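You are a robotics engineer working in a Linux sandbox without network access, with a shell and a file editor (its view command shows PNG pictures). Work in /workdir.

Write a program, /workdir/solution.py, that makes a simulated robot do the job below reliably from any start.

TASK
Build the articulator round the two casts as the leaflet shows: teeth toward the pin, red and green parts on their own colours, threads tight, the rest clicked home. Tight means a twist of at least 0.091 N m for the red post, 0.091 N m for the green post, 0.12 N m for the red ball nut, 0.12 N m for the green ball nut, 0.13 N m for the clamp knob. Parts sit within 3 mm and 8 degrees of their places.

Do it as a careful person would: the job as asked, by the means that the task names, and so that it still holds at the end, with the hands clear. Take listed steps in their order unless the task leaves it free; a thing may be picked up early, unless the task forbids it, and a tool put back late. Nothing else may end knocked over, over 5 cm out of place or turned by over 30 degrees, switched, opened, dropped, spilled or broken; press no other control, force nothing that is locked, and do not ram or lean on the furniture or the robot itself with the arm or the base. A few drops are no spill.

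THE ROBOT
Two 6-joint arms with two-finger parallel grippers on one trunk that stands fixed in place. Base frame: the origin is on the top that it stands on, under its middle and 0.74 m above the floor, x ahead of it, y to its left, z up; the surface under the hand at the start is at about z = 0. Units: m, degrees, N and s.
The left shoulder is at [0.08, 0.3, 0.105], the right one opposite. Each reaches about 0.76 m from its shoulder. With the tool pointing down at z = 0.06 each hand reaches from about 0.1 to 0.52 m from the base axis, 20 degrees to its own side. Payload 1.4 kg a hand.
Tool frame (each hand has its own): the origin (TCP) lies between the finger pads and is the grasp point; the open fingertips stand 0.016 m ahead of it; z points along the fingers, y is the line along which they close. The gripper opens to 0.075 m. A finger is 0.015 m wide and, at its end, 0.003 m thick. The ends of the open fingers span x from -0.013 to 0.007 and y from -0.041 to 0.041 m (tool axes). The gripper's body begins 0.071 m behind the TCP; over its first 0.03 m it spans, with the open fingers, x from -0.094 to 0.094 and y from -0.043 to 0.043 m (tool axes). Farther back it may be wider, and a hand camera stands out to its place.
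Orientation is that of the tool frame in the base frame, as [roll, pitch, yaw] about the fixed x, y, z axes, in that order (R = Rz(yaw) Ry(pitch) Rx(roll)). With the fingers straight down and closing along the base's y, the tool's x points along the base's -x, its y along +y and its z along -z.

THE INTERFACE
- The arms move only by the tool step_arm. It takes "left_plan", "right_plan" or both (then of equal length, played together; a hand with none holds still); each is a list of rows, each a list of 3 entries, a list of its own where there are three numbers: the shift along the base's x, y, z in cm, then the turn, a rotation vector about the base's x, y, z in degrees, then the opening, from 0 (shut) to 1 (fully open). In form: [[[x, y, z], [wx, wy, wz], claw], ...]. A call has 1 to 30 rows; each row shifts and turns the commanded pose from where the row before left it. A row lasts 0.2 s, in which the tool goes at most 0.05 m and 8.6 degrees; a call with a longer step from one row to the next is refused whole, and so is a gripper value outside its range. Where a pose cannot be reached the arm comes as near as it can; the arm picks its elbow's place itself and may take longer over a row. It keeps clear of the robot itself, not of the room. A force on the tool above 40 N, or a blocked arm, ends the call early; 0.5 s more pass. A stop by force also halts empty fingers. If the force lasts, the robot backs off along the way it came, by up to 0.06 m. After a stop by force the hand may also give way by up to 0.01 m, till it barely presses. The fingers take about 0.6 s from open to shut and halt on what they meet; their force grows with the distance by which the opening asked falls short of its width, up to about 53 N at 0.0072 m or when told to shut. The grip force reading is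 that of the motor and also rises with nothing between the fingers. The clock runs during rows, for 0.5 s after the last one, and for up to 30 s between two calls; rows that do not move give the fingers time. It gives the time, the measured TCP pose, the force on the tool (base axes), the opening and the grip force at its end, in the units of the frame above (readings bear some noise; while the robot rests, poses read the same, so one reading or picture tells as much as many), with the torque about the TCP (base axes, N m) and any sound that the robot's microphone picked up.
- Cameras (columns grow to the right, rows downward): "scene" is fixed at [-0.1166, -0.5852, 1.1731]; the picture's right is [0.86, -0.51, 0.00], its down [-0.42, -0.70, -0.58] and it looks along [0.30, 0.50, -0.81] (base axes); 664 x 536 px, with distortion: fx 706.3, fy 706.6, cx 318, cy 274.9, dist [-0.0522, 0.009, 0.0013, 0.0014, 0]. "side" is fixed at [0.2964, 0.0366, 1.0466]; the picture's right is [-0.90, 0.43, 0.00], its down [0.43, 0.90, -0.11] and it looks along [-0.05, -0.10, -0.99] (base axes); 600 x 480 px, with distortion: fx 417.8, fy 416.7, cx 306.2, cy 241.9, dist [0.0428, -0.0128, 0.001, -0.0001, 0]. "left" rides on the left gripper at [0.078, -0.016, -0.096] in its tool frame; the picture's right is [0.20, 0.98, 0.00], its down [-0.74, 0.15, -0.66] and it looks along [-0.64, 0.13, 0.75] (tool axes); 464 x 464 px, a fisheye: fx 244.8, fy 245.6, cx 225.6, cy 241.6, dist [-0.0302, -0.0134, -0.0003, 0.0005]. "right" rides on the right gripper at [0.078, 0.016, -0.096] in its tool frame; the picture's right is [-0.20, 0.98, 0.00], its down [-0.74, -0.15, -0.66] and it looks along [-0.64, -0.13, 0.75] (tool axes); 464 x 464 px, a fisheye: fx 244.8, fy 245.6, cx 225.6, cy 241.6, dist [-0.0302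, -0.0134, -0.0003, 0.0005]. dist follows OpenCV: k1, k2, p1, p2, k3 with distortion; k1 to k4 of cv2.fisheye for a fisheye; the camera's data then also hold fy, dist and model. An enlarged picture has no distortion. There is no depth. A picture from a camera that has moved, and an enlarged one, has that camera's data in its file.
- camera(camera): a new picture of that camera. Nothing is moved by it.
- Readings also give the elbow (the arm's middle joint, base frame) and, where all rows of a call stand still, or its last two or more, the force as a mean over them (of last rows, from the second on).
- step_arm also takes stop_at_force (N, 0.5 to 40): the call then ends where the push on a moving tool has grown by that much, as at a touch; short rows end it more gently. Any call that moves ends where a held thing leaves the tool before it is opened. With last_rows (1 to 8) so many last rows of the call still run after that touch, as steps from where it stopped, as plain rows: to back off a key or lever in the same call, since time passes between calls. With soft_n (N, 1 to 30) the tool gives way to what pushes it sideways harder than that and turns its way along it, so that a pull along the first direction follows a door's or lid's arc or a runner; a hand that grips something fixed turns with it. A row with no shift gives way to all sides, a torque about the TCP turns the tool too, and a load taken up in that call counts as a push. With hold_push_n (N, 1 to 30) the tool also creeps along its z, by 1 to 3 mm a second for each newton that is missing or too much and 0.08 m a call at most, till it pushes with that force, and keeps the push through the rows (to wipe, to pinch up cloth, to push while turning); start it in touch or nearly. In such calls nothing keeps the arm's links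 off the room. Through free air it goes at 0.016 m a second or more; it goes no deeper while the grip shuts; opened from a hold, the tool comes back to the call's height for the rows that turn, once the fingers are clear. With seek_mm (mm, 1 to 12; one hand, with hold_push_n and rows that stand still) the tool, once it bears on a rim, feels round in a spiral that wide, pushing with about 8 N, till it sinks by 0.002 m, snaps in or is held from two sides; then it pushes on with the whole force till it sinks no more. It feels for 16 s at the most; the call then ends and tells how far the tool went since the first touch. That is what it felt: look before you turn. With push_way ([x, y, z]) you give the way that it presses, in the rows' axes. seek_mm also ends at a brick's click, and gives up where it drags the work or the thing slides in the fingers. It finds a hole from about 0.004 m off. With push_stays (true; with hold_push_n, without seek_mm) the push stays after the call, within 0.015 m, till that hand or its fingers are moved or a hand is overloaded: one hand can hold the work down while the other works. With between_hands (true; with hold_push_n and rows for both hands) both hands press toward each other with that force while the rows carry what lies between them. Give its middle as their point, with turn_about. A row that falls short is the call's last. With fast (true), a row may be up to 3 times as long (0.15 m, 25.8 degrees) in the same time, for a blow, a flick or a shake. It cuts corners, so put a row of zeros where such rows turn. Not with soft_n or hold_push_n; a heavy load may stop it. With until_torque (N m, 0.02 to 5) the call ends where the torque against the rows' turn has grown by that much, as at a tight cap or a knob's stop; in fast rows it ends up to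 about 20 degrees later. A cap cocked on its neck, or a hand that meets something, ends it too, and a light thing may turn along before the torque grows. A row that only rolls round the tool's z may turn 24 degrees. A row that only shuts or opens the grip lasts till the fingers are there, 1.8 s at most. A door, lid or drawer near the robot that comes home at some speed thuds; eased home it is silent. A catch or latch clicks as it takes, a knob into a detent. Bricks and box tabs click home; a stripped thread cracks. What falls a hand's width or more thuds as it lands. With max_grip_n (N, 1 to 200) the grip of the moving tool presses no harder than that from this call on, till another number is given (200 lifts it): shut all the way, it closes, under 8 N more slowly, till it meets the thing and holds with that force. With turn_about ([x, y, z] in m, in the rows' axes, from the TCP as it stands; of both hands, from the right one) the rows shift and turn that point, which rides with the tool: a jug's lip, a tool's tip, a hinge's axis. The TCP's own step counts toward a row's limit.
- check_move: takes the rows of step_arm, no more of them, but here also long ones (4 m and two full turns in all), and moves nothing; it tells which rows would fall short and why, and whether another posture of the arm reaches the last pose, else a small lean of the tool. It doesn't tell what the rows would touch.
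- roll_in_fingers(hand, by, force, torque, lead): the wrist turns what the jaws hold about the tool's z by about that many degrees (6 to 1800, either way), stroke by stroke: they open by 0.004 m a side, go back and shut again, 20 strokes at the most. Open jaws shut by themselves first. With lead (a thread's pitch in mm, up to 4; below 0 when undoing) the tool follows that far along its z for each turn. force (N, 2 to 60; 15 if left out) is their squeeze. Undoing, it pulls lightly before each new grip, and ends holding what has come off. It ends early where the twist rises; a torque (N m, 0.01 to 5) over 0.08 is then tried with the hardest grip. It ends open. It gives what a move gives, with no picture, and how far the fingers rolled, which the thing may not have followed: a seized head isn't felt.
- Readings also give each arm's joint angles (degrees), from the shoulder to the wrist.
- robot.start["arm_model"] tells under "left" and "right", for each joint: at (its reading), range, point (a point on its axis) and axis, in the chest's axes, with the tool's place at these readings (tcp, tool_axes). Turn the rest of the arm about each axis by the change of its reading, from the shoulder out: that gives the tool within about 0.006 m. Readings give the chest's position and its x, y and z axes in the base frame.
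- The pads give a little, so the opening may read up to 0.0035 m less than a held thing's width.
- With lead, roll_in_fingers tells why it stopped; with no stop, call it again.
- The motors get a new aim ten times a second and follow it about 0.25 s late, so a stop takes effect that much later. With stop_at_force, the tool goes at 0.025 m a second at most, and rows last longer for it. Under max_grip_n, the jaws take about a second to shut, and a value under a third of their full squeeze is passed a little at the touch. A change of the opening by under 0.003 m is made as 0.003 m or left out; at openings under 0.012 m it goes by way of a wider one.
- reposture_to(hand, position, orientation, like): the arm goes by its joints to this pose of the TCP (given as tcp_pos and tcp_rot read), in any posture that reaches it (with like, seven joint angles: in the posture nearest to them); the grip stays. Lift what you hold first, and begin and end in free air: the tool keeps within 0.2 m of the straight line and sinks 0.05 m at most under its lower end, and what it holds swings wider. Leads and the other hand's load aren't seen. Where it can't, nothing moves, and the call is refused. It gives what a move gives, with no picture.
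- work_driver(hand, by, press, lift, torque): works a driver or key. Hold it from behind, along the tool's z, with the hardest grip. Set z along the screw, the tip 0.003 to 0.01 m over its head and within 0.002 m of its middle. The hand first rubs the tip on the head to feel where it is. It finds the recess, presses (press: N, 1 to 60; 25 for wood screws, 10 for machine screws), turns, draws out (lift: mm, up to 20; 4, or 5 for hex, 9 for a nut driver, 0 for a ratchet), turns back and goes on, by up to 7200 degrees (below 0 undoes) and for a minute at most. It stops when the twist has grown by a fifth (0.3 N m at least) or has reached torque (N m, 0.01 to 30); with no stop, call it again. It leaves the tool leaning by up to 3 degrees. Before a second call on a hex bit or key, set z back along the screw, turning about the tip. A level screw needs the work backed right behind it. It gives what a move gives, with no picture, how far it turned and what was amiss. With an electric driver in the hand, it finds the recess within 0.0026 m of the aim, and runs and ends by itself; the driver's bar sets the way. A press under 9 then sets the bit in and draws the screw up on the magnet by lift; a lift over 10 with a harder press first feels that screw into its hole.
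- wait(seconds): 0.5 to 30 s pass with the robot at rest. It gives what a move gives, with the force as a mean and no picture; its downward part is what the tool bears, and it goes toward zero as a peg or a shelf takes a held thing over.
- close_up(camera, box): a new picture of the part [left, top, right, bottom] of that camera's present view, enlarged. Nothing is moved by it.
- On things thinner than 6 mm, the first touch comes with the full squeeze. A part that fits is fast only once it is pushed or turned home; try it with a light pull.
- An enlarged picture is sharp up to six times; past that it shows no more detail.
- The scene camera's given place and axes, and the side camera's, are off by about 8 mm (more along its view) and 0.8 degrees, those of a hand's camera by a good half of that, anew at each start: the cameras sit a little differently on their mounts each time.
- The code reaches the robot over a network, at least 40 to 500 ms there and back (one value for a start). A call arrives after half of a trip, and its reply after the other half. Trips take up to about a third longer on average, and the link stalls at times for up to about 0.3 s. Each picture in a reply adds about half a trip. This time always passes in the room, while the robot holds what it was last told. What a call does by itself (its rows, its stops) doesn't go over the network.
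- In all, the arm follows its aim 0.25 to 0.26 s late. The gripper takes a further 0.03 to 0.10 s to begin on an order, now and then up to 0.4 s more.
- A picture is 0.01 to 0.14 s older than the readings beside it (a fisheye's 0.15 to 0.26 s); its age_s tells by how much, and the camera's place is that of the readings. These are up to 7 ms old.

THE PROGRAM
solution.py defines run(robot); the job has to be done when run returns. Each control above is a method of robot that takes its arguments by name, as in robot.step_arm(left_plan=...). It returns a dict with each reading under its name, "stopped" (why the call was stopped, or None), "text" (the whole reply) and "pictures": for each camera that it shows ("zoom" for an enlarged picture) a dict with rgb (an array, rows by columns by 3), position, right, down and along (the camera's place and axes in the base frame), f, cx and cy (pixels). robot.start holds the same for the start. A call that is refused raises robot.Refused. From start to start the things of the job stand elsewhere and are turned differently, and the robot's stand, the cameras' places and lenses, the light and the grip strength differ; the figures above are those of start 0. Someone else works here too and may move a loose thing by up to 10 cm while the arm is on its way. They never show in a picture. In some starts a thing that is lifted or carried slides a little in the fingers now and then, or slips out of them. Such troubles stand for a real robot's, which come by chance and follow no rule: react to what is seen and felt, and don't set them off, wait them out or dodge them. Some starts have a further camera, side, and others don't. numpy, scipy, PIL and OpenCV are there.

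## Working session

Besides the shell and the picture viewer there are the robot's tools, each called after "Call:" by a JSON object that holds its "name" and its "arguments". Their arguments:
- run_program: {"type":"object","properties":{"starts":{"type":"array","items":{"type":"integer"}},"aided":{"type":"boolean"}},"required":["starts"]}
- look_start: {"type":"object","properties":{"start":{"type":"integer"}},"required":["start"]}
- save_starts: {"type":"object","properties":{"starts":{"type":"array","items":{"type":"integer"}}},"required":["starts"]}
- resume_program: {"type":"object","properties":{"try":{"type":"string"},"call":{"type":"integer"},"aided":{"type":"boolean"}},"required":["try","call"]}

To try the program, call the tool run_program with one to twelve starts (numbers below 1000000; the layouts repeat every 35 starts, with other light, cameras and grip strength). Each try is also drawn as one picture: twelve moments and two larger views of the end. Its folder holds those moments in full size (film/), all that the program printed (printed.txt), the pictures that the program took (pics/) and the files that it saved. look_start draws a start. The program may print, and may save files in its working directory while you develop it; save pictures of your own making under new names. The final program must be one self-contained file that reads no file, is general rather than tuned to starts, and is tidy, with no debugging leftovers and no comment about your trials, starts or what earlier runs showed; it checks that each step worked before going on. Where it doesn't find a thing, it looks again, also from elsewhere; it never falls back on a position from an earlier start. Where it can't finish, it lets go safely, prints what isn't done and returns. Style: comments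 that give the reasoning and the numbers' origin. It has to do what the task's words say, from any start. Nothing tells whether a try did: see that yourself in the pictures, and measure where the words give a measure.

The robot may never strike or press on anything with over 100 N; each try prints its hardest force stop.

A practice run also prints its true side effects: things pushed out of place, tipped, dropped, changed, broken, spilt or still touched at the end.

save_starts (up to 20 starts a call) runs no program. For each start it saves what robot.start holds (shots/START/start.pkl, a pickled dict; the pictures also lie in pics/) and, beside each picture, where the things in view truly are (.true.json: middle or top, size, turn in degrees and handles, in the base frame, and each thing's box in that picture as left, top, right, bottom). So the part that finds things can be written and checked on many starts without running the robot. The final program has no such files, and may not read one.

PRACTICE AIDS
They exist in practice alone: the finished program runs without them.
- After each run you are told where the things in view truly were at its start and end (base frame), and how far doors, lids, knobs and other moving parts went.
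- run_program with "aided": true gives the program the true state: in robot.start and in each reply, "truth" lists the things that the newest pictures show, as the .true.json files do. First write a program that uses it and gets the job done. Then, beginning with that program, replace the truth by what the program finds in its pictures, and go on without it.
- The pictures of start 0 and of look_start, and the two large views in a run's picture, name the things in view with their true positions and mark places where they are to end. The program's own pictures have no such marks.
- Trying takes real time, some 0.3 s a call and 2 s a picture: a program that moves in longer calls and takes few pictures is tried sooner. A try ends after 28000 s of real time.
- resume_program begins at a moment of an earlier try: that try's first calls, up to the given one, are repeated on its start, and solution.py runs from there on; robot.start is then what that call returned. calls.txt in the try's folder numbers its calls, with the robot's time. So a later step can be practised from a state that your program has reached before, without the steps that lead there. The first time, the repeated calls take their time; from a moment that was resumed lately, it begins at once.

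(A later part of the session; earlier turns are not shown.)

```bash
cd /workdir; cat src/64_bench.py src/66_plan.py
```

```text
# ======================================================================================
# The bench: all that is known of the parts, kept up to date by looking.
# ======================================================================================

LIKELY, SURE = 0.33, 0.5                                # true parts score 0.5 to 0.85, look-alikes under 0.4
FOUND = 0.36                                            # the share of its edges that shows a part to be there
TILE = 0.12                                             # half the side of a square that one picture covers
TILES = [np.array([x, y, 0]) for x in (0.045, 0.215, 0.385, 0.53) for y in np.linspace(-0.595, 0.595, 8)]
SELF_GAP, SHYNESS = 3 * MM, 15 * MM                     # the extra room left to the robot: at least, and if possible
CAP = 0.02                                              # clearances beyond this are of no interest


def square_around(half):
    return at_height(square_of(1)[[0, 2, 6, 8]] * half, 0)


class Bench:
    def __init__(self, robot):
        self.robot, self.belief, self.room = robot, Belief(), Room()
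        self.arms = [Arm(robot, self.belief, side) for side in SIDES]
        self.arms[0].partner, self.arms[1].partner = self.arms[::-1]
        self.fixed = [Camera(robot, self.belief, name) for name in robot.start["pictures"] if name not in SIDES]
        self.parts = kit()
        self.frame, self.rack = self.parts[0], Part("rack", rack(), WOOD, (0, 0, 0))
        # Big parts are sought first, since they calibrate the camera and carry or hide small ones.
        self.things = sorted(self.parts + [self.rack], key=lambda part: (part.small, -part.shape.radius))

    def located(self, but=()):
        return [part for part in self.things if (self.frame if part.home else part).score >= LIKELY and part not in but]

    def missing(self):
        return [part for part in self.things if part.score < SURE and not part.home]

    def bodies(self, but=()):
        return self.located(but) + [body for arm in self.arms for body in arm.fingers]

    def assembly(self, but=()):
        return [part for part in self.parts if part.home and part not in but]

    def blockers(self, camera):
        """The spheres of the robot that may stand in a camera's way. Fingers have shapes of their own."""
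        return np.vstack([STAND_SPHERES, PLATE_SPHERES] + [
            placed(arm.wrist.T, PALM_SPHERES) if camera is arm.camera else arm.spheres(arm.wrist.q) for arm in self.arms])

    def look(self, camera, points, margin=0.0):
        view = camera.look(points, margin)
        if view is not None:
            view.blockers = self.blockers(camera)
        return view

    def glimpse(self, camera):
        rgb = self.robot.camera(camera=camera.name)["pictures"][camera.name]["rgb"]
        self.room.glimpse(camera, rgb, np.vstack([self.blockers(camera)] + [
            placed(arm.wrist.T, finger_spheres(arm.width)) for arm in self.arms]))

    def observe(self, view, group, least=FOUND, **options):
        """Fits a group of bodies to a view, and believes the result if enough of their edges is found.
        Returns the share found, or None where too little of them is in view to tell."""
        found, count = fit(self.belief, view, group, self.bodies(), **options).sum(0)
        share = found / max(count, 1) * (self.belief.surprise() < 5)
        if count >= 14 and share >= least:
            self.belief.accept()
        else:
            self.belief.reject()
        return share if count >= 14 else None

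    def admit(self, view, part, T, score):
        """Takes a pose for a part that was found in a view, and forgets any other."""
        for twin in self.located([part]):
            if twin.name == part.name and np.linalg.norm(twin.T[:3, 3] - T[:3, 3]) < 0.02:
                return
        part.cramped *= np.linalg.norm((T - part.T)[:3, 3]) < 0.02
        part.parent, part.value, part.score = None, T, score
        self.belief.add(part, free_spread(T, 0.1, 2 * MM if part.small else 0.5 * MM))
        self.observe(view, [part], least=0.1, reach=5, slide=False)

    def reconsider(self, camera, part):
        """Takes a near look at a part that might be lying another way than it seemed to."""
        view = part.mark and self.look(camera, apply(part.T, part.shape.hull), 0.012)
        if view:
            others = self.bodies([part])
            trials = [trial(view, part, T, others) for T in [part.T] + look_alikes(view, part)]
            worth = [score and score + mark_shown(view, part, T, others) for score, T in trials]
            if max(worth) > max(worth[0] + 0.1, 0.25 + LIKELY):
                self.admit(view, part, trials[np.argmax(worth)][1], part.score)

    def turn_rack(self):
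        """Its board looks the same either way round; the red post tells which end is which."""
        middle = self.rack.shape.middle
        turned = self.rack.T @ pose(middle, rot(Z * math.pi)) @ pose(-middle)
        if self.parts[1].score >= LIKELY and np.linalg.norm((turned - self.parts[1].T)[:2, 3]) < 0.02:
            self.rack.value = turned

    def recheck(self, view):
        """Fits the parts that a view should show, and doubts the loose ones that it does not."""
        shown = [part for part in self.located() if part.parent in (None, self.frame) and
                 view.shows(view.project(apply(part.T, part.shape.hull))).mean() > (0.9 if part.small else 0.5)]
        # All together they place the camera more surely than any one of them does.
        sure = [part for part in shown if part.score >= SURE or part.home]
        if sure and (self.observe(view, sure, least=0.5, rounds=2) or 1) < 0.5 and len(sure) > 2:
            self.doubt_camera(view.camera)
            self.observe(view, sure, least=0.5, rounds=2)
        for part in shown:
            if not part.home:
                self.belief.loosen(part, [1.5 * MM, 1.5 * MM, 0, 0, 0, 1 * DEG])
                share = self.observe(view, [part])
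                if share is not None:
                    part.score += 0.4 * (share * colour_match(view, part, self.bodies([part])) - part.score)

    def doubt_camera(self, camera):
        """For when pictures disagree with what was believed: a wrong fit may have misled the filter."""
        if camera.wrist is None:
            self.belief.loosen(camera.mount, np.repeat([4 * MM, 0.4 * DEG], 3))
        else:
            self.belief.loosen(camera.wrist, 0.5 * Wrist.SPREAD)

    def search(self, view, centre, parts, thorough=False):
        """Looks for parts in the square round a point of the bench."""
        above = from_above(view, centre, TILE)
        for part in parts:
            grey = part.colour in (WHITE, STEEL)
            alike = [other for other in self.located([part]) if other.score >= SURE and not thorough
                     and (grey or part.colour in other.shape.colours)]
            free = above.valid & ~silhouette(above.project, alike, above.valid.shape, 3)
            poses = suggestions(above, part, part.rests if thorough else part.rests[:part.usual], free)
            for T in itertools.islice(poses, 10 if thorough else 5):
                T = self.lifted_clear(view, part, T)
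                score, T = trial(view, part, T, self.bodies([part]))
                score *= 0.85 ** sum(np.linalg.norm(dud - T[:3, 3]) < 0.02 for dud in part.duds)
                if score > max(part.score + 0.03, LIKELY) and not self.room.on_leaflet(T):
                    self.admit(view, part, T, score)
                if part.score > 0.62:
                    break

    def lifted_clear(self, view, part, T):
        """A small part that seems to lie within a big one really lies on it, nearer to the eye."""
        middle = apply(T, part.shape.middle)
        slant = (view.T[:3, 3] - middle) / (view.T[2, 3] - middle[2])
        carriers = [other for other in self.located([part]) if not other.small]
        for rise in (0.016, 0.013, 0.010, 0.008) if part.small else ():
            level = self.level_under(middle + slant * rise, carriers, rise + 0.003)
            if abs(level - rise) < 1.4 * MM:
                return slid_to(view, part, T, level)
        return T

    @staticmethod
    def level_under(point, bodies, height):
        """The height of the first surface that lies under a point, from that height down."""
        return max(0.0, height - first_hit(bodies, np.r_[point[:2], height], -Z[None])[0][0])

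    def allow_for_nudge(self, part):
        """Whatever stands loose may have been pushed a little since it was last seen."""
        self.belief.loosen(part, [3 * MM, 3 * MM, 0, 0, 0, 2 * DEG])

    def rest_on_support(self, part):
        """A part that seems to end just above or below a surface rests on it."""
        corners = apply(part.T, part.shape.hull)
        lowest = corners[corners[:, 2].argmin()]
        gap = self.level_under(lowest, self.located([part]), lowest[2] + 4 * MM) - lowest[2]
        if abs(gap) < 3.5 * MM:
            self.belief.state(part, lowest, Z, gap, 0.5 * MM)

    def touching(self, part, shift, reach):
        """The loose parts that come within reach of a part when they are shifted, the nearest first."""
        gaps = [(part.shape.distance(apply(inv(part.T) @ shifted(other.T, shift), other.shape.spheres[:, :3])).min(), other)
                for other in self.located([part]) if other.parent is None and other.grips is not None
                and (reach or other.small and not part.small)]
        return [other for gap, other in sorted(gaps, key=lambda item: item[0]) if gap < reach]

    def settle(self, part, height=0.0):
        """Takes a part to sit on the articulator, at that height over its seat."""
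        part.parent, part.value = self.frame, shifted(part.seat, Z * height)
        play = 0.7 * MM if part.loose else 0.2 * MM
        self.belief.add(part, [play, play, 0.3 * MM + abs(height) / 3, 0.2 * DEG, 0.2 * DEG, play / 0.04])

    def start_afresh(self):
        """Pictures from one place err alike, so they must not add up to a false certainty."""
        self.belief.loosen(self.frame, [1 * MM, 1 * MM, 0, 0, 0, 0.7 * DEG])
        for part in self.assembly([self.frame]):
            self.settle(part)

    def clearance(self, spheres, but=()):
        """The least distance from each list of spheres to the bench and all on it, up to CAP."""
        flat = spheres.reshape(-1, 4)
        points, radii = flat[:, :3], flat[:, 3]
        gaps = np.minimum(self.room.distance(points) - radii, CAP)
        for body in dict.fromkeys(self.located(but) + self.assembly(but)):
            T, shape = body.T, body.shape
            near = np.flatnonzero(((points - apply(T, shape.middle)) ** 2).sum(1) < (shape.radius + radii + CAP) ** 2)
            local = apply(inv(T), points[near])
            outside = np.linalg.norm(np.maximum(np.maximum(shape.low - local, local - shape.high), 0), axis=1)
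            close = outside < radii[near] + CAP
            near = near[close]
            if len(near):
                gaps[near] = np.minimum(gaps[near], np.maximum(shape.distance(local[close]), outside[close] - 1e-9) - radii[near])
        return gaps.reshape(spheres.shape[:-1]).min(-1)

    @staticmethod
    def robot_besides(arm, q):
        """The spheres of the stand, and of the other arm in a posture, whose place is less sure."""
        return np.vstack([KEEP_OUT, np.vstack([arm.partner.spheres(q), arm.partner.ends(q)[::4]]) + (0, 0, 0, 0.01)])

    def arm_clearances(self, arm, q, ends, robot, but):
        """For a stack of postures, and the spheres of the fingers in tool axes: how far the hand and the
        links are from all things, and how far they and the fingers are from the robot. The robot goes by
        its readings when it refuses a pose, so it must keep clear of itself by these too."""
        gaps = []
        for angles in (q - arm.wrist.value[:6], q):
            tools, links = forward(arm.side, angles), link_spheres(arm.side, angles)
            hand, tips = placed(tools, hand_spheres(arm.side)), placed(tools, ends[..., ::3, :])
            outer = np.concatenate([hand, links[:, 4:]], 1)
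            gaps += [gap_between(outer, robot), gap_between(tips, robot)]
        # By check_move, the camera may come 10 mm nearer to its own upper arm than the spheres say.
        palm, camera = np.split(hand, [len(PALM_SPHERES)], 1)
        for spheres, own in ((palm, links[:, :9]), (camera - (0, 0, 0, 0.01), links[:, :9]), (tips, links[:, :7])):
            gaps.append((np.linalg.norm(spheres[:, :, None, :3] - own[:, None, :, :3], axis=3)
                         - spheres[:, :, None, 3] - own[:, None, :, 3]).min((1, 2)))
        return self.clearance(outer, but), np.min(gaps, 0)

    def moving_clearances(self, arm, q):
        """For a stack of postures: how far an arm and its load are from all things, and how far from
        where the robot might stop them for its own sake, or has done so."""
        robot = self.robot_besides(arm, arm.partner.wrist.q)
        things, robot = self.arm_clearances(arm, q, arm.own_ends(), robot, [arm.load])
        return np.array([np.min([things, robot - SELF_GAP, self.clearance(arm.ends(q), [arm.load]), wrist_room(q)], 0),
                         np.minimum(robot - SHYNESS, 0.1 * (arm.from_shunned(q) - 8 * DEG)).clip(None, CAP)])


# ======================================================================================
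# Planning: which hand takes a part and how, where it is set down if it has to change hands or be
# turned over, and which way the arm goes. Prices are in units of "somewhat awkward".
# ======================================================================================

FINGER_PLAY = 5 * MM                                    # between an open finger and the part
SWEEP_PLAY = 5 * MM                                     # more opening, for swinging back round a part
DRAW = 0.035                                            # straight up, this frees the guide pin from its sleeve
SHORT = 4 * MM                                          # the last aiming is done this far above a touch
REGRIP = 4.0                                            # the price of setting a part down on the way
DARING = 100.0                                          # and of coming so near the robot that it may refuse

Move = namedtuple("Move", "arm take width place final")  # take: the grip; place: the part's pose after it


def opening_for(width):
    return np.minimum(width + 2 * FINGER_PLAY, FULL_OPENING)


def leans(grips):
    return np.arccos(-grips.pose[:, 2, 2].clip(-1, 1))


def spun(part, T):
    """The poses that look the same as T. The first of a round part has its y level."""
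    first = math.atan2(T[2, 1], T[2, 0]) if part.spins == ROUND else 0.0
    return T @ pose(rotation=rot(np.outer(first + np.arange(part.spins) * 2 * math.pi / part.spins, Z)))


def tool_prices(bench, arm, part, places, grips, widths, lift, exact=True):
    """The price of each of the grips on a part that has the pose of the same number; the hand must
< truncated lines 262-286 >
...2 + 20 * ramp(robot, SHYNESS + CAP, -CAP) + DARING * (robot < 12 * MM)
        price[(np.minimum(touch, beside) < 0.6 * MM) | (own < FINGER_PLAY - 1.5 * MM) | (bulk < 3 * MM)
              | (robot < -6 * MM)] = np.inf
    prices[keep] = price + 3 * ramp(bulk, CAP, 0) ** 2
    return prices


def grip_prices(bench, part, T, lift, wanted=None, exact=True):
    """For each arm and each grip on a part at T: the price, and the pose like T that it is had at."""
    places, grips = spun(part, T), part.grips
    prices = np.full((len(bench.arms), len(places), len(grips.pose)), np.inf)
    for number, arm in enumerate(bench.arms):
        asked = np.ones(prices.shape[1:], bool) if wanted is None else np.tile(wanted[number], (len(places), 1))
        # The pads must close on the part's sides at about the same height.
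        asked &= np.abs(places[:, 2, :3] @ grips.pose[:, :3, 1].T) < (0.2 if part.spins == ROUND else 0.75)
        spin, grip = np.nonzero(asked)
        if len(spin) and np.linalg.norm(T[:2, 3] - ARM_BASE[arm.side][:2]) < 0.75:
            prices[number, spin, grip] = tool_prices(bench, arm, part, places[spin], grips.pose[grip],
                                                     grips.width[grip], lift, exact)
    return prices.min(1), places[prices.argmin(1)]


def price_when_due(bench, part, T):
    """The price of taking a part from T once all the parts before it are built in."""
    earlier = [(other, other.parent, other.value) for other in bench.parts[:bench.parts.index(part)] if not other.home]
    for other, _, _ in earlier:
        other.parent, other.value, other.home = bench.frame, other.seat, True
    price = grip_prices(bench, part, T, DRAW)[0].min()
    for other, parent, value in earlier:
        other.parent, other.value, other.home = parent, value, False
    return price


def gets_hemmed_in(bench, part):
    """Whether the articulator, as it grows, will make a part much harder to take than it is now."""
    later = price_when_due(bench, part, part.T)
    return later > REGRIP and later >= grip_prices(bench, part, part.T, DRAW)[0].min() + REGRIP


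def free_places(bench, part):
    """Poses in which a part can be set down on bare bench, each with the price of its being cramped."""
    room = bench.room
    taken = room.taken | room.outline(bench.located([part]), 0)
    free = cv2.distanceTransform((~taken).astype(np.uint8), cv2.DIST_L2, 5) * room.CELL

    def free_at(points):
        cells = room.cells(points).round().astype(int).clip(0, np.subtract(room.shape, 1))
        return free[cells[..., 0], cells[..., 1]]
    spots = at_height(np.mgrid[0.08:0.45:0.012, -0.55:0.55:0.012].reshape(2, -1).T, 0)
    worth = np.minimum(free_at(spots), part.shape.radius + 0.035) - 0.06 * np.hypot(spots[:, 0] - 0.24, spots[:, 1])
    places = []
    for _ in range(7):
        spot = spots[worth.argmax()]
        worth[np.linalg.norm(spots - spot, axis=1) < 0.07] = -1
        for up, price in part.layings:
            turns = 1 if abs(up[2]) > 0.999 and part.spins == ROUND else 8
            for T in shifted(part.resting(up, np.arange(turns) * 2 * math.pi / turns), spot):
                gap = free_at(apply(T, part.shape.spheres[:, :3])).min()
                if gap > 0.012:
                    places.append((T, price + 2 * ramp(gap, 0.035, 0.012)))
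    return places


def vetted(bench, part, prices, places):
    """Where every grip is a daring one, the robot is asked which of the best it would allow."""
    if prices.min() < DARING:
        return prices
    allowed = np.full(prices.shape, np.inf)
    for number, grip in np.transpose(np.unravel_index(np.argsort(prices, None)[:40], prices.shape)):
        if np.isinf(prices[number, grip]) or np.isfinite(allowed).sum() == 5:
            break
        tools = shifted(places[number, grip] @ part.grips.pose[grip], np.outer((0.05, 0.025, 0), Z))
        arm = bench.arms[number]
        if arm.would_pass(inverse_leaning(arm.side, tools), opening_for(part.grips.width[grip])):
            allowed[number, grip] = prices[number, grip]
    return allowed


def plan_move(bench, part, seat):
    """The first move of the cheapest way to bring a part to its seat, or without a seat just out of the
    way; None if there is none."""
    grips = part.grips
    start, start_poses = grip_prices(bench, part, part.T, DRAW)
    start = vetted(bench, part, start + grips.price, start_poses)

    def move(total, poses, final):
        arm, grip = np.unravel_index(total.argmin(), total.shape)
        return Move(bench.arms[arm], inv(part.T) @ start_poses[arm, grip] @ grips.pose[grip], grips.width[grip],
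                    poses[arm, grip] @ grips.pose[grip], final)
    if np.isinf(start.min()):
        return None
    goal = np.full(start.shape, np.inf)
    if seat is not None:
        goal, goal_poses = grip_prices(bench, part, seat, part.travel + SHORT)
        # A leaning hand sees the seat badly, and its soft wrist cannot push straight down.
        goal += (leans(grips) / (22 * DEG)) ** 2
        direct = start + goal
        if direct.min() <= start.min() + (goal + grips.price).min() + REGRIP:
            return move(direct, goal_poses, True) if np.isfinite(direct.min()) else None
    # Each free place is first priced roughly, and exactly once it comes out as the best first stop.
    places = free_places(bench, part)
    stops = np.array([grip_prices(bench, part, T, DRAW, exact=False)[0] + price for T, price in places])
    exact = {}
    while len(places):
        ahead, onward = goal, np.zeros(len(places))
        for _ in range(3 if seat is not None else 0):
            onward = (stops + ahead + grips.price).min((1, 2)) + REGRIP
            ahead = np.minimum(goal, (stops + onward[:, None, None]).min(0))
        totals = (start + stops).min((1, 2)) + onward
        best = totals.argmin()
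        if totals[best] >= (start + goal).min():
            break
        if best in exact:
            return move(start + stops[best], exact[best], False)
        T, price = places[best]
        prices, exact[best] = grip_prices(bench, part, T, DRAW)
        stops[best] = prices + price + (price_when_due(bench, part, T) if seat is None else 0)
    return move(start + goal, goal_poses, True) if np.isfinite((start + goal).min()) else None


def plan_push(bench, part):
    """The arm, and the most upright tool pose that has the shut fingertips on top of a mounted part."""
    spins, tips = np.meshgrid(np.arange(ROUND) * 2 * math.pi / ROUND, np.arange(-30, 31, 7.5) * DEG)
    axes = rot(np.outer(spins, Z)) @ rot(np.outer(tips, Y)) @ TOOL_DOWN
    pushes = pose(part.shape.high[2] * Z - axes @ TIP, axes)
    prices = np.array([tool_prices(bench, arm, part, part.T[None], shifted(pushes, Z * (SHORT + 2 * MM)),
                                   np.full(len(pushes), -2 * FINGER_PLAY), SHORT) for arm in bench.arms])
    arm, number = np.unravel_index((prices + (tips.ravel() / (10 * DEG)) ** 2).argmin(), prices.shape)
    if np.isinf(prices.min()):
        raise Setback(f"no hand can push the {part.name}")
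    return bench.arms[arm], pushes[number]


def plan_route(bench, arm, goal, needed=True):
    """A joint path to the goal that keeps clear of everything, by way of drawn-up postures if need be.
    Where the goal is needed, a path with less room to spare will do."""
    start = arm.wrist.q
    routes = [(start, goal)]
    for lean, wrist in itertools.product((-30, -10, 15), (80, 45)):
        first, last = drawn_up(start, lean, wrist), drawn_up(goal, lean, wrist)
        routes += [(start, (first + last) / 2, goal), (start, first, goal), (start, last, goal), (start, first, last, goal)]
    for rise in (0.04, 0.09):
        first, last = (inverse_leaning(arm.side, shifted(forward(arm.side, q), Z * rise)) for q in (start, goal))
        if arm.room(np.array([first, last])).min() > 0:
            middle = drawn_up((start + goal) / 2, -10, 60)
            routes += [(start, first, last, goal), (start, first, middle, last, goal), (start, last, goal),
                       (start, first, goal)]
    routes.sort(key=lambda route: np.linalg.norm(np.diff(route, axis=0), axis=1).sum())
    # Where none of these will do, as between the other arm and the articulator, one picked at random may.
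    for scatter in np.random.default_rng(0).normal(0, 18 * DEG, (25 * needed, 2, 6)):
        first, last = np.clip((start, goal) + scatter, JOINT_LOW + 10 * DEG, JOINT_HIGH - 10 * DEG)
        routes += [(start, first, drawn_up(goal, -20, 60), goal), (start, drawn_up(start, -20, 60), last, goal),
                   (start, first, last, goal)]
    best, least = None, -np.inf
    for stations in routes:
        path = joint_line(*stations)
        gaps = bench.moving_clearances(arm, path)
        # The ends are as close to things as they are; from there the gap has to widen.
        tips = forward(arm.side, path)[:, :3, 3]
        due = [gaps[:, [end]] - 3 * MM + 0.15 * np.linalg.norm(tips - tips[end], axis=1) for end in (0, -1)]
        spare = (gaps - np.minimum(np.minimum(*due), CAP - 2 * MM)).min()
        if spare >= 0:
            return path
        if needed and spare > least and gaps[0].min() > min(gaps[0, 0], gaps[0, -1], 6 * MM) - 2 * MM:
            best, least = path, spare
    if best is None:
        raise Setback("there is no free way for the arm")
    return best


def edges_shown(bench, arm, q, part, spheres):
    """How much of the edges near the foot of a part, and of what carries it, an arm's camera would see."""
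    tool = forward(arm.side, q)
    view = View(np.zeros((8, 8, 3)), 800, (0, 0), Node(tool @ arm.camera.mount.value), 1.0)
    view.blockers = np.vstack([spheres, placed(tool, PALM_SPHERES)])
    # The fingers are taken as 6 mm more and less open too, since the hand stops only near its goal.
    bodies = [body for body in bench.bodies() if body not in arm.fingers] + [
        Body(body.shape, tool @ shifted(body.value, Y * shift)) for body in arm.fingers for shift in (-6 * MM, 6 * MM)]
    amounts = []
    for body in (part, part.on):
        edges = Edges(view, body, list(dict.fromkeys(bodies + [body])), 12.0, everywhere=True)
        nearness = np.exp(-np.linalg.norm(apply(body.T, edges.points) - part.T[:3, 3], axis=1) / 0.06)
        amounts.append(edges.due @ nearness / edges.scale)
    return amounts


def plan_viewpoint(bench, arm, part, other_sight, later):
    """The way to a new posture from which an arm's camera sees the foot of a part and its seat as much across
    another line of sight as may be, clear of the spheres that the other arm will fill later. Or None."""
    def clear_of_other(q):
        bulk = [arm.ends(q), placed(forward(arm.side, q), hand_spheres(arm.side)), link_spheres(arm.side, q)]
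        return gap_between(np.concatenate(bulk, 1), later)
    foot = part.T[:3, 3]
    bearing = math.atan2(*(foot - ARM_BASE[arm.side])[1::-1])
    q = np.random.default_rng(0).uniform((-55, -50, 40, -75, -65, -105), (55, 75, 168, 80, 65, 105), (20000, 6)) * DEG
    q[:, 0] += bearing
    cameras = forward(arm.side, q) @ arm.camera.mount.value
    eyes = cameras[:, :3, 3]
    distance, sights = np.linalg.norm(foot - eyes, axis=1), unit(foot - eyes)
    # Enlarged six times, a pixel is 0.7 mrad; nearer than 0.2 m the shapes' own errors matter more.
    doubt = np.hypot(distance, 0.2) / (np.linalg.norm(np.cross(sights, other_sight), axis=1) + 0.05)
    doubt *= 1 + 2 * (sights[:, 2] + 0.35) ** 2         # heights show best from 20 degrees over the level
    doubt[((sights * cameras[:, :3, 2]).sum(1) < math.cos(35 * DEG)) | (distance < 0.13) | (arm.room(q) < 5 * DEG)
          | (np.linalg.norm(eyes - arm.camera.T[:3, 3], axis=1) < 0.08)] = np.inf
    best = np.argsort(doubt)[:min(800, np.isfinite(doubt).sum())]
    if len(best):
        best = best[(clear_of_other(q[best]) > 0.055) & (bench.moving_clearances(arm, q[best]).min(0) > 0.017)][:90]
    if not len(best):
        return None
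    spheres = np.vstack([STAND_SPHERES, arm.partner.spheres(arm.partner.wrist.q)])
    shown = np.array([edges_shown(bench, arm, q[k], part, spheres) for k in best])
    shown = shown / (shown.max(0) + 1e-9) + (0.01, 0.2)
    free = np.array([(bench.room.distance(np.linspace(eyes[k], foot, 40)[:-6]) > 0).all() for k in best])
    best = best[np.argsort(doubt[best] / (shown[:, 0] * np.sqrt(shown[:, 1]) * (0.1 + free)))]
    for k, needed in [(k, False) for k in best[:12]] + [(k, True) for k in best[:4]]:
        with contextlib.suppress(Setback):
            path = plan_route(bench, arm, q[k], needed)
            if clear_of_other(path).min() > 0.035:      # so that the way back stays open too
                return path
    return None


def plan_putting_down(bench, arm):
    """The move that sets down what an arm holds, in the grip that it has. If the part has slid, the
    fingertips may stand out below it, and it has to drop by that much."""
    part, free = arm.load, free_places(bench, arm.load)
    for drop, exact in ((2 * MM, True), (8 * MM, True), (8 * MM, False), (20 * MM, False)):
        options = []
        for T, price in free:
            places = shifted(spun(part, T), Z * drop)
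            grips = np.tile(inv(part.value), (len(places), 1, 1))
            prices = tool_prices(bench, arm, part, places, grips, np.full(len(places), arm.held_width + 4 * MM), DRAW, exact)
            options.append((price + prices.min(), places[prices.argmin()] @ grips[0]))
        price, place = min(options, key=lambda option: option[0], default=(np.inf, None))
        if np.isfinite(price):
            return Move(arm, inv(part.value), arm.held_width, place, False)
    raise Setback(f"there is no room to put the {part.name} down")


def plan_strokes(bench, part, seat):
    """The arm, width and tool poses of the longest sweep that turns a seated part clockwise."""
    grips, best = part.grips, None
    upright = np.flatnonzero(leans(grips) < 16 * DEG)
    places = seat @ pose(rotation=rot(np.outer(-np.arange(72) * 5 * DEG, Z)))
    for arm, grip in itertools.product(bench.arms, upright):
        many = np.tile(grips.pose[grip], (72, 1, 1))
        prices = tool_prices(bench, arm, part, places, many, np.full(72, grips.width[grip] + SWEEP_PLAY), 2 * MM)
        first = np.argmax(prices)                       # joint 6 cannot make a whole turn, so there is a gap
        runs, count = ndimage.label(np.roll(prices, -first) < 4.5)
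        for number in range(1, count + 1):
            spins = (np.flatnonzero(runs == number) + first) % 72
            spins = spins[max(0, len(spins) - 41) // 2:][:41]
            worth = len(spins) / 12 - prices[spins].mean() - grips.price[grip] - 8.5 * leans(grips)[grip]
            if len(spins) > 5 and (best is None or worth > best[0]):
                best = worth, arm, grips.width[grip], places[spins] @ grips.pose[grip]
    if best is None:
        raise Setback("no hand can turn the " + part.name)
    return best[1:]
```

```bash
cd /workdir; sed -n 28,62p src/66_plan.py; cat src/22_hand.py; grep -n "def gap_between" -A14 src/*.py; cat dev/p2.py
```

```text
    first = math.atan2(T[2, 1], T[2, 0]) if part.spins == ROUND else 0.0
    return T @ pose(rotation=rot(np.outer(first + np.arange(part.spins) * 2 * math.pi / part.spins, Z)))


def tool_prices(bench, arm, part, places, grips, widths, lift, exact=True):
    """The price of each of the grips on a part that has the pose of the same number; the hand must
    also be able to rise by lift. Unless exact, nothing but the bench top counts as in the way."""
    tools = places @ grips
    prices = np.full(len(tools), np.inf)
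    keep = np.flatnonzero(tools[:, 2, 2] < -0.25)
    q = inverse(arm.side, tools[keep])
    room = np.minimum(arm.room(q), arm.room(inverse(arm.side, shifted(tools[keep], Z * lift))))
    keep, q, room = (array[room > 2 * DEG] for array in (keep, q, room))
    local = finger_spheres(opening_for(widths[keep]))
    fingers, hand = placed(tools[keep], local), placed(tools[keep], hand_spheres(arm.side))
    low, bulk = ((spheres[..., 2] - spheres[..., 3]).min(-1) for spheres in (fingers, hand))
    fine = (low > 0.8 * MM) & (bulk > 3 * MM)
    keep, q, room, local, fingers, bulk = (array[fine] for array in (keep, q, room, local, fingers, bulk))
    if not len(keep):
        return prices
    tilt = np.arccos(-tools[keep, 2, 2].clip(-1, 1))
    reach = np.linalg.norm((tools[keep, :3, 3] - ARM_BASE[arm.side])[:, :2], axis=1)
    price = (tilt / (45 * DEG)) ** 2 + 2 * ramp(room, 12 * DEG, 2 * DEG) ** 2 + (np.abs(reach - 0.3) / 0.2) ** 2
    price += 0.3 * (q[:, 4] / (45 * DEG)) ** 2 + 3 * ramp(arm.from_shunned(q), 35 * DEG, 10 * DEG)
    if exact:
        touch = bench.clearance(fingers, [part])
        beside = np.min([bench.clearance(fingers + (0, 0, rise, 0), [part]) for rise in (0.005, 0.02, 0.04)], 0)
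        own = apply(grips[keep], local[..., :3])
        own = (part.shape.distance(own.reshape(-1, 3)).reshape(own.shape[:2]) - local[..., 3]).min(1)
        bulk, robot = bench.arm_clearances(arm, q, local, bench.robot_besides(arm, arm.partner.parking), [part])
        price += 3 * ramp(beside, 6 * MM, 0) ** 2 + 20 * ramp(robot, SHYNESS + CAP, -CAP) + DARING * (robot < 12 * MM)
        price[(np.minimum(touch, beside) < 0.6 * MM) | (own < FINGER_PLAY - 1.5 * MM) | (bulk < 3 * MM)
              | (robot < -6 * MM)] = np.inf
    prices[keep] = price + 3 * ramp(bulk, CAP, 0) ** 2
    return prices


# The robot's bulk, as spheres (x, y, z, radius), measured in the fixed cameras' pictures. The big ones
# have a few millimetres to spare, since a degree of error moves them more than it does the fingertips.

# Sections of a finger in mm: tool z, its inner and outer face from the gripping plane, and its heel in x.
FINGER_SECTIONS = np.array([(16, 0, 2.75, -4.5), (2.5, 0, 5.15, -16.8), (-11.3, 0.85, 7.65, -29.3),
                            (-39, 2.5, 19.2, -54.6), (-53, 3.4, 25, -95)])
FINGER_FRONT = 6.5
TIP = np.array([0.001, 0.0, 0.016])                     # the middle between the fingertips, in tool axes


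def blade_spheres():
    spheres = []
    for z in (14.6, 12, 8.5, 4, -2, -9, -17, -26, -36, -47):
        inner, outer, heel = (np.interp(-z, -FINGER_SECTIONS[:, 0], FINGER_SECTIONS[:, k]) for k in (1, 2, 3))
        radius = (outer - inner) / 2
        spheres += [(x, inner + radius, z, radius) for x in np.linspace(heel + radius, FINGER_FRONT - radius, 4)]
    return np.array(spheres + [(x, 14, -60, 14) for x in (-83, -63, -43, -23, -3)]) * MM


BLADE_SPHERES = blade_spheres()
PALM_SPHERES = np.array([(x, y, -78, 16) for x in (-83, -63, -43, -23, -3) for y in (-34, -11, 11, 34)]
                        + [(-44, 0, z, 34) for z in (-105, -130, -166)]) * MM


def placed(T, spheres):
    centres = apply(T, spheres[..., :3])
    return np.concatenate([centres, np.broadcast_to(spheres[..., 3:], centres.shape[:-1] + (1,))], -1)


def gap_between(spheres, others):
    """The least gap from each of a stack of sphere lists to one other list."""
    flat = spheres.reshape(-1, 4)
    gaps = (cdist(flat[:, :3], others[:, :3]) - others[:, 3]).min(1) - flat[:, 3]
    return gaps.reshape(spheres.shape[:-1]).min(-1)


def finger_spheres(opening):
    """Both blades in tool axes, for one opening or a stack of them."""
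    blade = BLADE_SPHERES + np.multiply.outer(opening, (0, 0.5, 0, 0))[..., None, :]
    return np.concatenate([blade, blade * (1, -1, 1, 1)], -2)


def hand_spheres(side):
    """The palm and the camera in tool axes."""
    way = 1 if side == "right" else -1
    camera = np.array([(85, 16 * way, -105, 23)] + [(x, x / 6 * way, x * 0.3 - 131, 11) for x in (0, 20, 40, 60)]) * MM
    return np.vstack([PALM_SPHERES, camera])


LINK_SPHERES = [np.linspace((0, 0, 0, 0.047), (0, 0, UPPER_ARM, 0.047), 7),
                np.linspace((-0.058, 0, 0.014, 0.045), (0, 0, FOREARM, 0.04), 7),
                np.array([(0, 0, 0.037, 0.04), (-0.03, 0, WRIST, 0.042), (-0.058, 0, WRIST, 0.042)])]


def link_spheres(side, q):
    """Upper arm, forearm and wrist link, with the motor that stands out from it, in base axes."""
    return np.concatenate([placed(T, spheres) for T, spheres in zip(link_frames(side, q), LINK_SPHERES)], -2)


# The mast between the arms, and the arms' feet with their plates.
STAND_SPHERES = np.array([(-0.33 * z, 0, z, 0.05 if z < 0.1 else 0.03) for z in np.arange(0.02, 0.9, 0.03)]
                         + [(0.06, y, z, 0.05) for y in (-0.3, 0.3) for z in (0.02, 0.06, 0.1)])
PLATE_SPHERES = np.array([(x, y + d, 0, 0.022) for x in (0.035, 0.06, 0.085) for y in (-0.3, 0.3)
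                          for d in np.linspace(-0.085, 0.085, 7)])
# The robot treats them as thicker: this shape was fitted, to about 6 mm, to the poses that check_move refuses.
KEEP_OUT = np.array([(-0.33 * z, 0, z, 0.041) for z in np.arange(0.05, 0.7, 0.03)]
                    + [(-0.004, 0, z, 0.054) for z in (0.01, 0.04)]
                    + [(0.06, y + d, 0.025, 0.05) for y in (-0.3, 0.3) for d in np.linspace(-0.071, 0.071, 7)]
                    + [(0.06, y, z, 0.047) for y in (-0.3, 0.3) for z in (0.05, 0.07)])
src/22_hand.py:32:def gap_between(spheres, others):
src/22_hand.py-33-    """The least gap from each of a stack of sphere lists to one other list."""
src/22_hand.py-34-    flat = spheres.reshape(-1, 4)
src/22_hand.py-35-    gaps = (cdist(flat[:, :3], others[:, :3]) - others[:, 3]).min(1) - flat[:, 3]
src/22_hand.py-36-    return gaps.reshape(spheres.shape[:-1]).min(-1)
src/22_hand.py-37-
src/22_hand.py-38-
src/22_hand.py-39-def finger_spheres(opening):
src/22_hand.py-40-    """Both blades in tool axes, for one opening or a stack of them."""
src/22_hand.py-41-    blade = BLADE_SPHERES + np.multiply.outer(opening, (0, 0.5, 0, 0))[..., None, :]
src/22_hand.py-42-    return np.concatenate([blade, blade * (1, -1, 1, 1)], -2)
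src/22_hand.py-43-
src/22_hand.py-44-
src/22_hand.py-45-def hand_spheres(side):
src/22_hand.py-46-    """The palm and the camera in tool axes."""
# offline walk through the plans from a survey checkpoint
from ck import *
from p1 import desc
def walk(path):
    job=load(path);B=job.bench;o=[];t0=time.process_time()
    for a in B.arms: B.belief.move_arm(a.wrist,a.reading_for(a.parking))
    def put(a,q): B.belief.move_arm(a.wrist,a.reading_for(q))
    def goto(a,q,w):
        if not a.room(q)>-2*DEG: w.append('!REACH');return
        put(a.partner,a.partner.parking)
        try:
            path=plan_route(B,a,q);g=B.moving_clearances(a,path)
            if g[1].min()<-0.005: w.append('shy%.0f'%(g[1].min()/MM))
        except Setback: w.append('!ROUTE')
        put(a,q)
    def carry(p,seat,w):
        m=plan_move(B,p,seat)
        if m is None: return None
        q=inverse(m.arm.side,p.T@m.take);g=B.arm_clearances(m.arm,q[None],finger_spheres(opening_for(m.width)),B.robot_besides(m.arm,m.arm.partner.parking),[p])[1][0]
        if g<.016: w.append('tight%.0f'%(g/MM))
        w.append(('' if seat is not None else '<'+p.name+'>')+desc(m,p));a=m.arm;a.opening=a.width=float(opening_for(m.width))
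        goto(a,job.above(a,p,p.T@m.take),w);put(a,inverse_leaning(a.side,shifted(p.T@m.take,Z*(DRAW+.005))))
        a.load=p;a.opening=0;a.width=m.width;p.parent=a.wrist;p.value=inv(m.take)
        goto(a,inverse_leaning(a.side,shifted(m.place,Z*(p.travel+.025 if m.final else STANDOFF))),w)
        if m.final:
            put(a,inverse_leaning(a.side,shifted(m.place,Z*(p.travel+.012))));drop=p.travel+.012
            later=[inverse_leaning(a.side,shifted(a.wrist.T,Z*r)) for r in(-drop,-drop/2,0,.04)]
            later=np.vstack([s(q) for q in later if not np.isnan(q).any() for s in(a.spheres,a.ends)]);sight=unit(p.T[:3,3]-a.camera.T[:3,3])
            path=plan_viewpoint(B,a.partner,p,sight,later)
            if path is None: w.append('!VIEW')
            else:
                e=(forward(a.partner.side,path[-1])@a.partner.camera.mount.value)[:3,3]-p.T[:3,3];an=angle_between(-e,sight)/DEG
                if np.linalg.norm(e)>.4 or not 35<an<145: w.append('v%.0f/%.0f'%(np.linalg.norm(e)*100,an))
        a.load=None;p.parent=None;p.value=m.place@inv(m.take);a.opening=a.width=float(opening_for(m.width))
        if m.final: put(a,job.above(a,p,m.place))
        return m
    def fetch(p,w,early):
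        for k in range(10):
            if early and not gets_hemmed_in(B,p): return
            riders=B.touching(B.frame,-3*MM*Z,0)+B.touching(p,-3*MM*Z,0)
            if any(carry(x,None,w) for x in riders if x is not p): continue
            m=carry(p,None if early else seat_of(p),w)
            if m is not None:
                if m.final: return
            elif p.cramped<2 or not any(carry(x,None,w) for x in B.touching(p,0,.03)):
                if p.cramped==3: w.append('!NONE');return
                p.cramped+=1;B.room.give_way(p.T[:3,3]);w.append('gw')
        w.append('!LOOP')
    for p in B.parts[3:]:
        if p.score>=LIKELY and np.linalg.norm((p.T-B.frame.T)[:2,3])<.25 and not B.parts[1].home:
            w=[];fetch(p,w,True)
            if w: o.append('EARLY '+p.name+' '+','.join(w))
    for p in B.parts[1:]:
        if p.home: continue
        w=[]
        if p.score<LIKELY: w.append('!UNSEEN')
        else: fetch(p,w,False)
        p.score=1;B.settle(p,0)
        try:
            if p.thread:
                a,wd,T=plan_strokes(B,p,seat_of(p));w.append('%s%d/%.0f'%(a.side[0],5*len(T)-5,angle_between(T[0,:3,2],-Z)/DEG))
            elif not p.loose:
                a,T=plan_push(B,p);t=angle_between(T[:3,2],-Z)/DEG
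                if t>1: w.append('p%.0f'%t)
        except Setback: w.append('!STROKE')
        p.home=True
        if any(c in ','.join(w) for c in('!','gw','shy','<','tight')) or len(w)>3 or '-v' in sys.argv: o.append(p.name.replace('ball ','')+' '+','.join(w))
    print(path,'%.0fs'%(time.process_time()-t0),' | '.join(o),flush=True)
if __name__=='__main__':
    for p in sys.argv[1:]:
        if p[0]!='-': walk(p)
```

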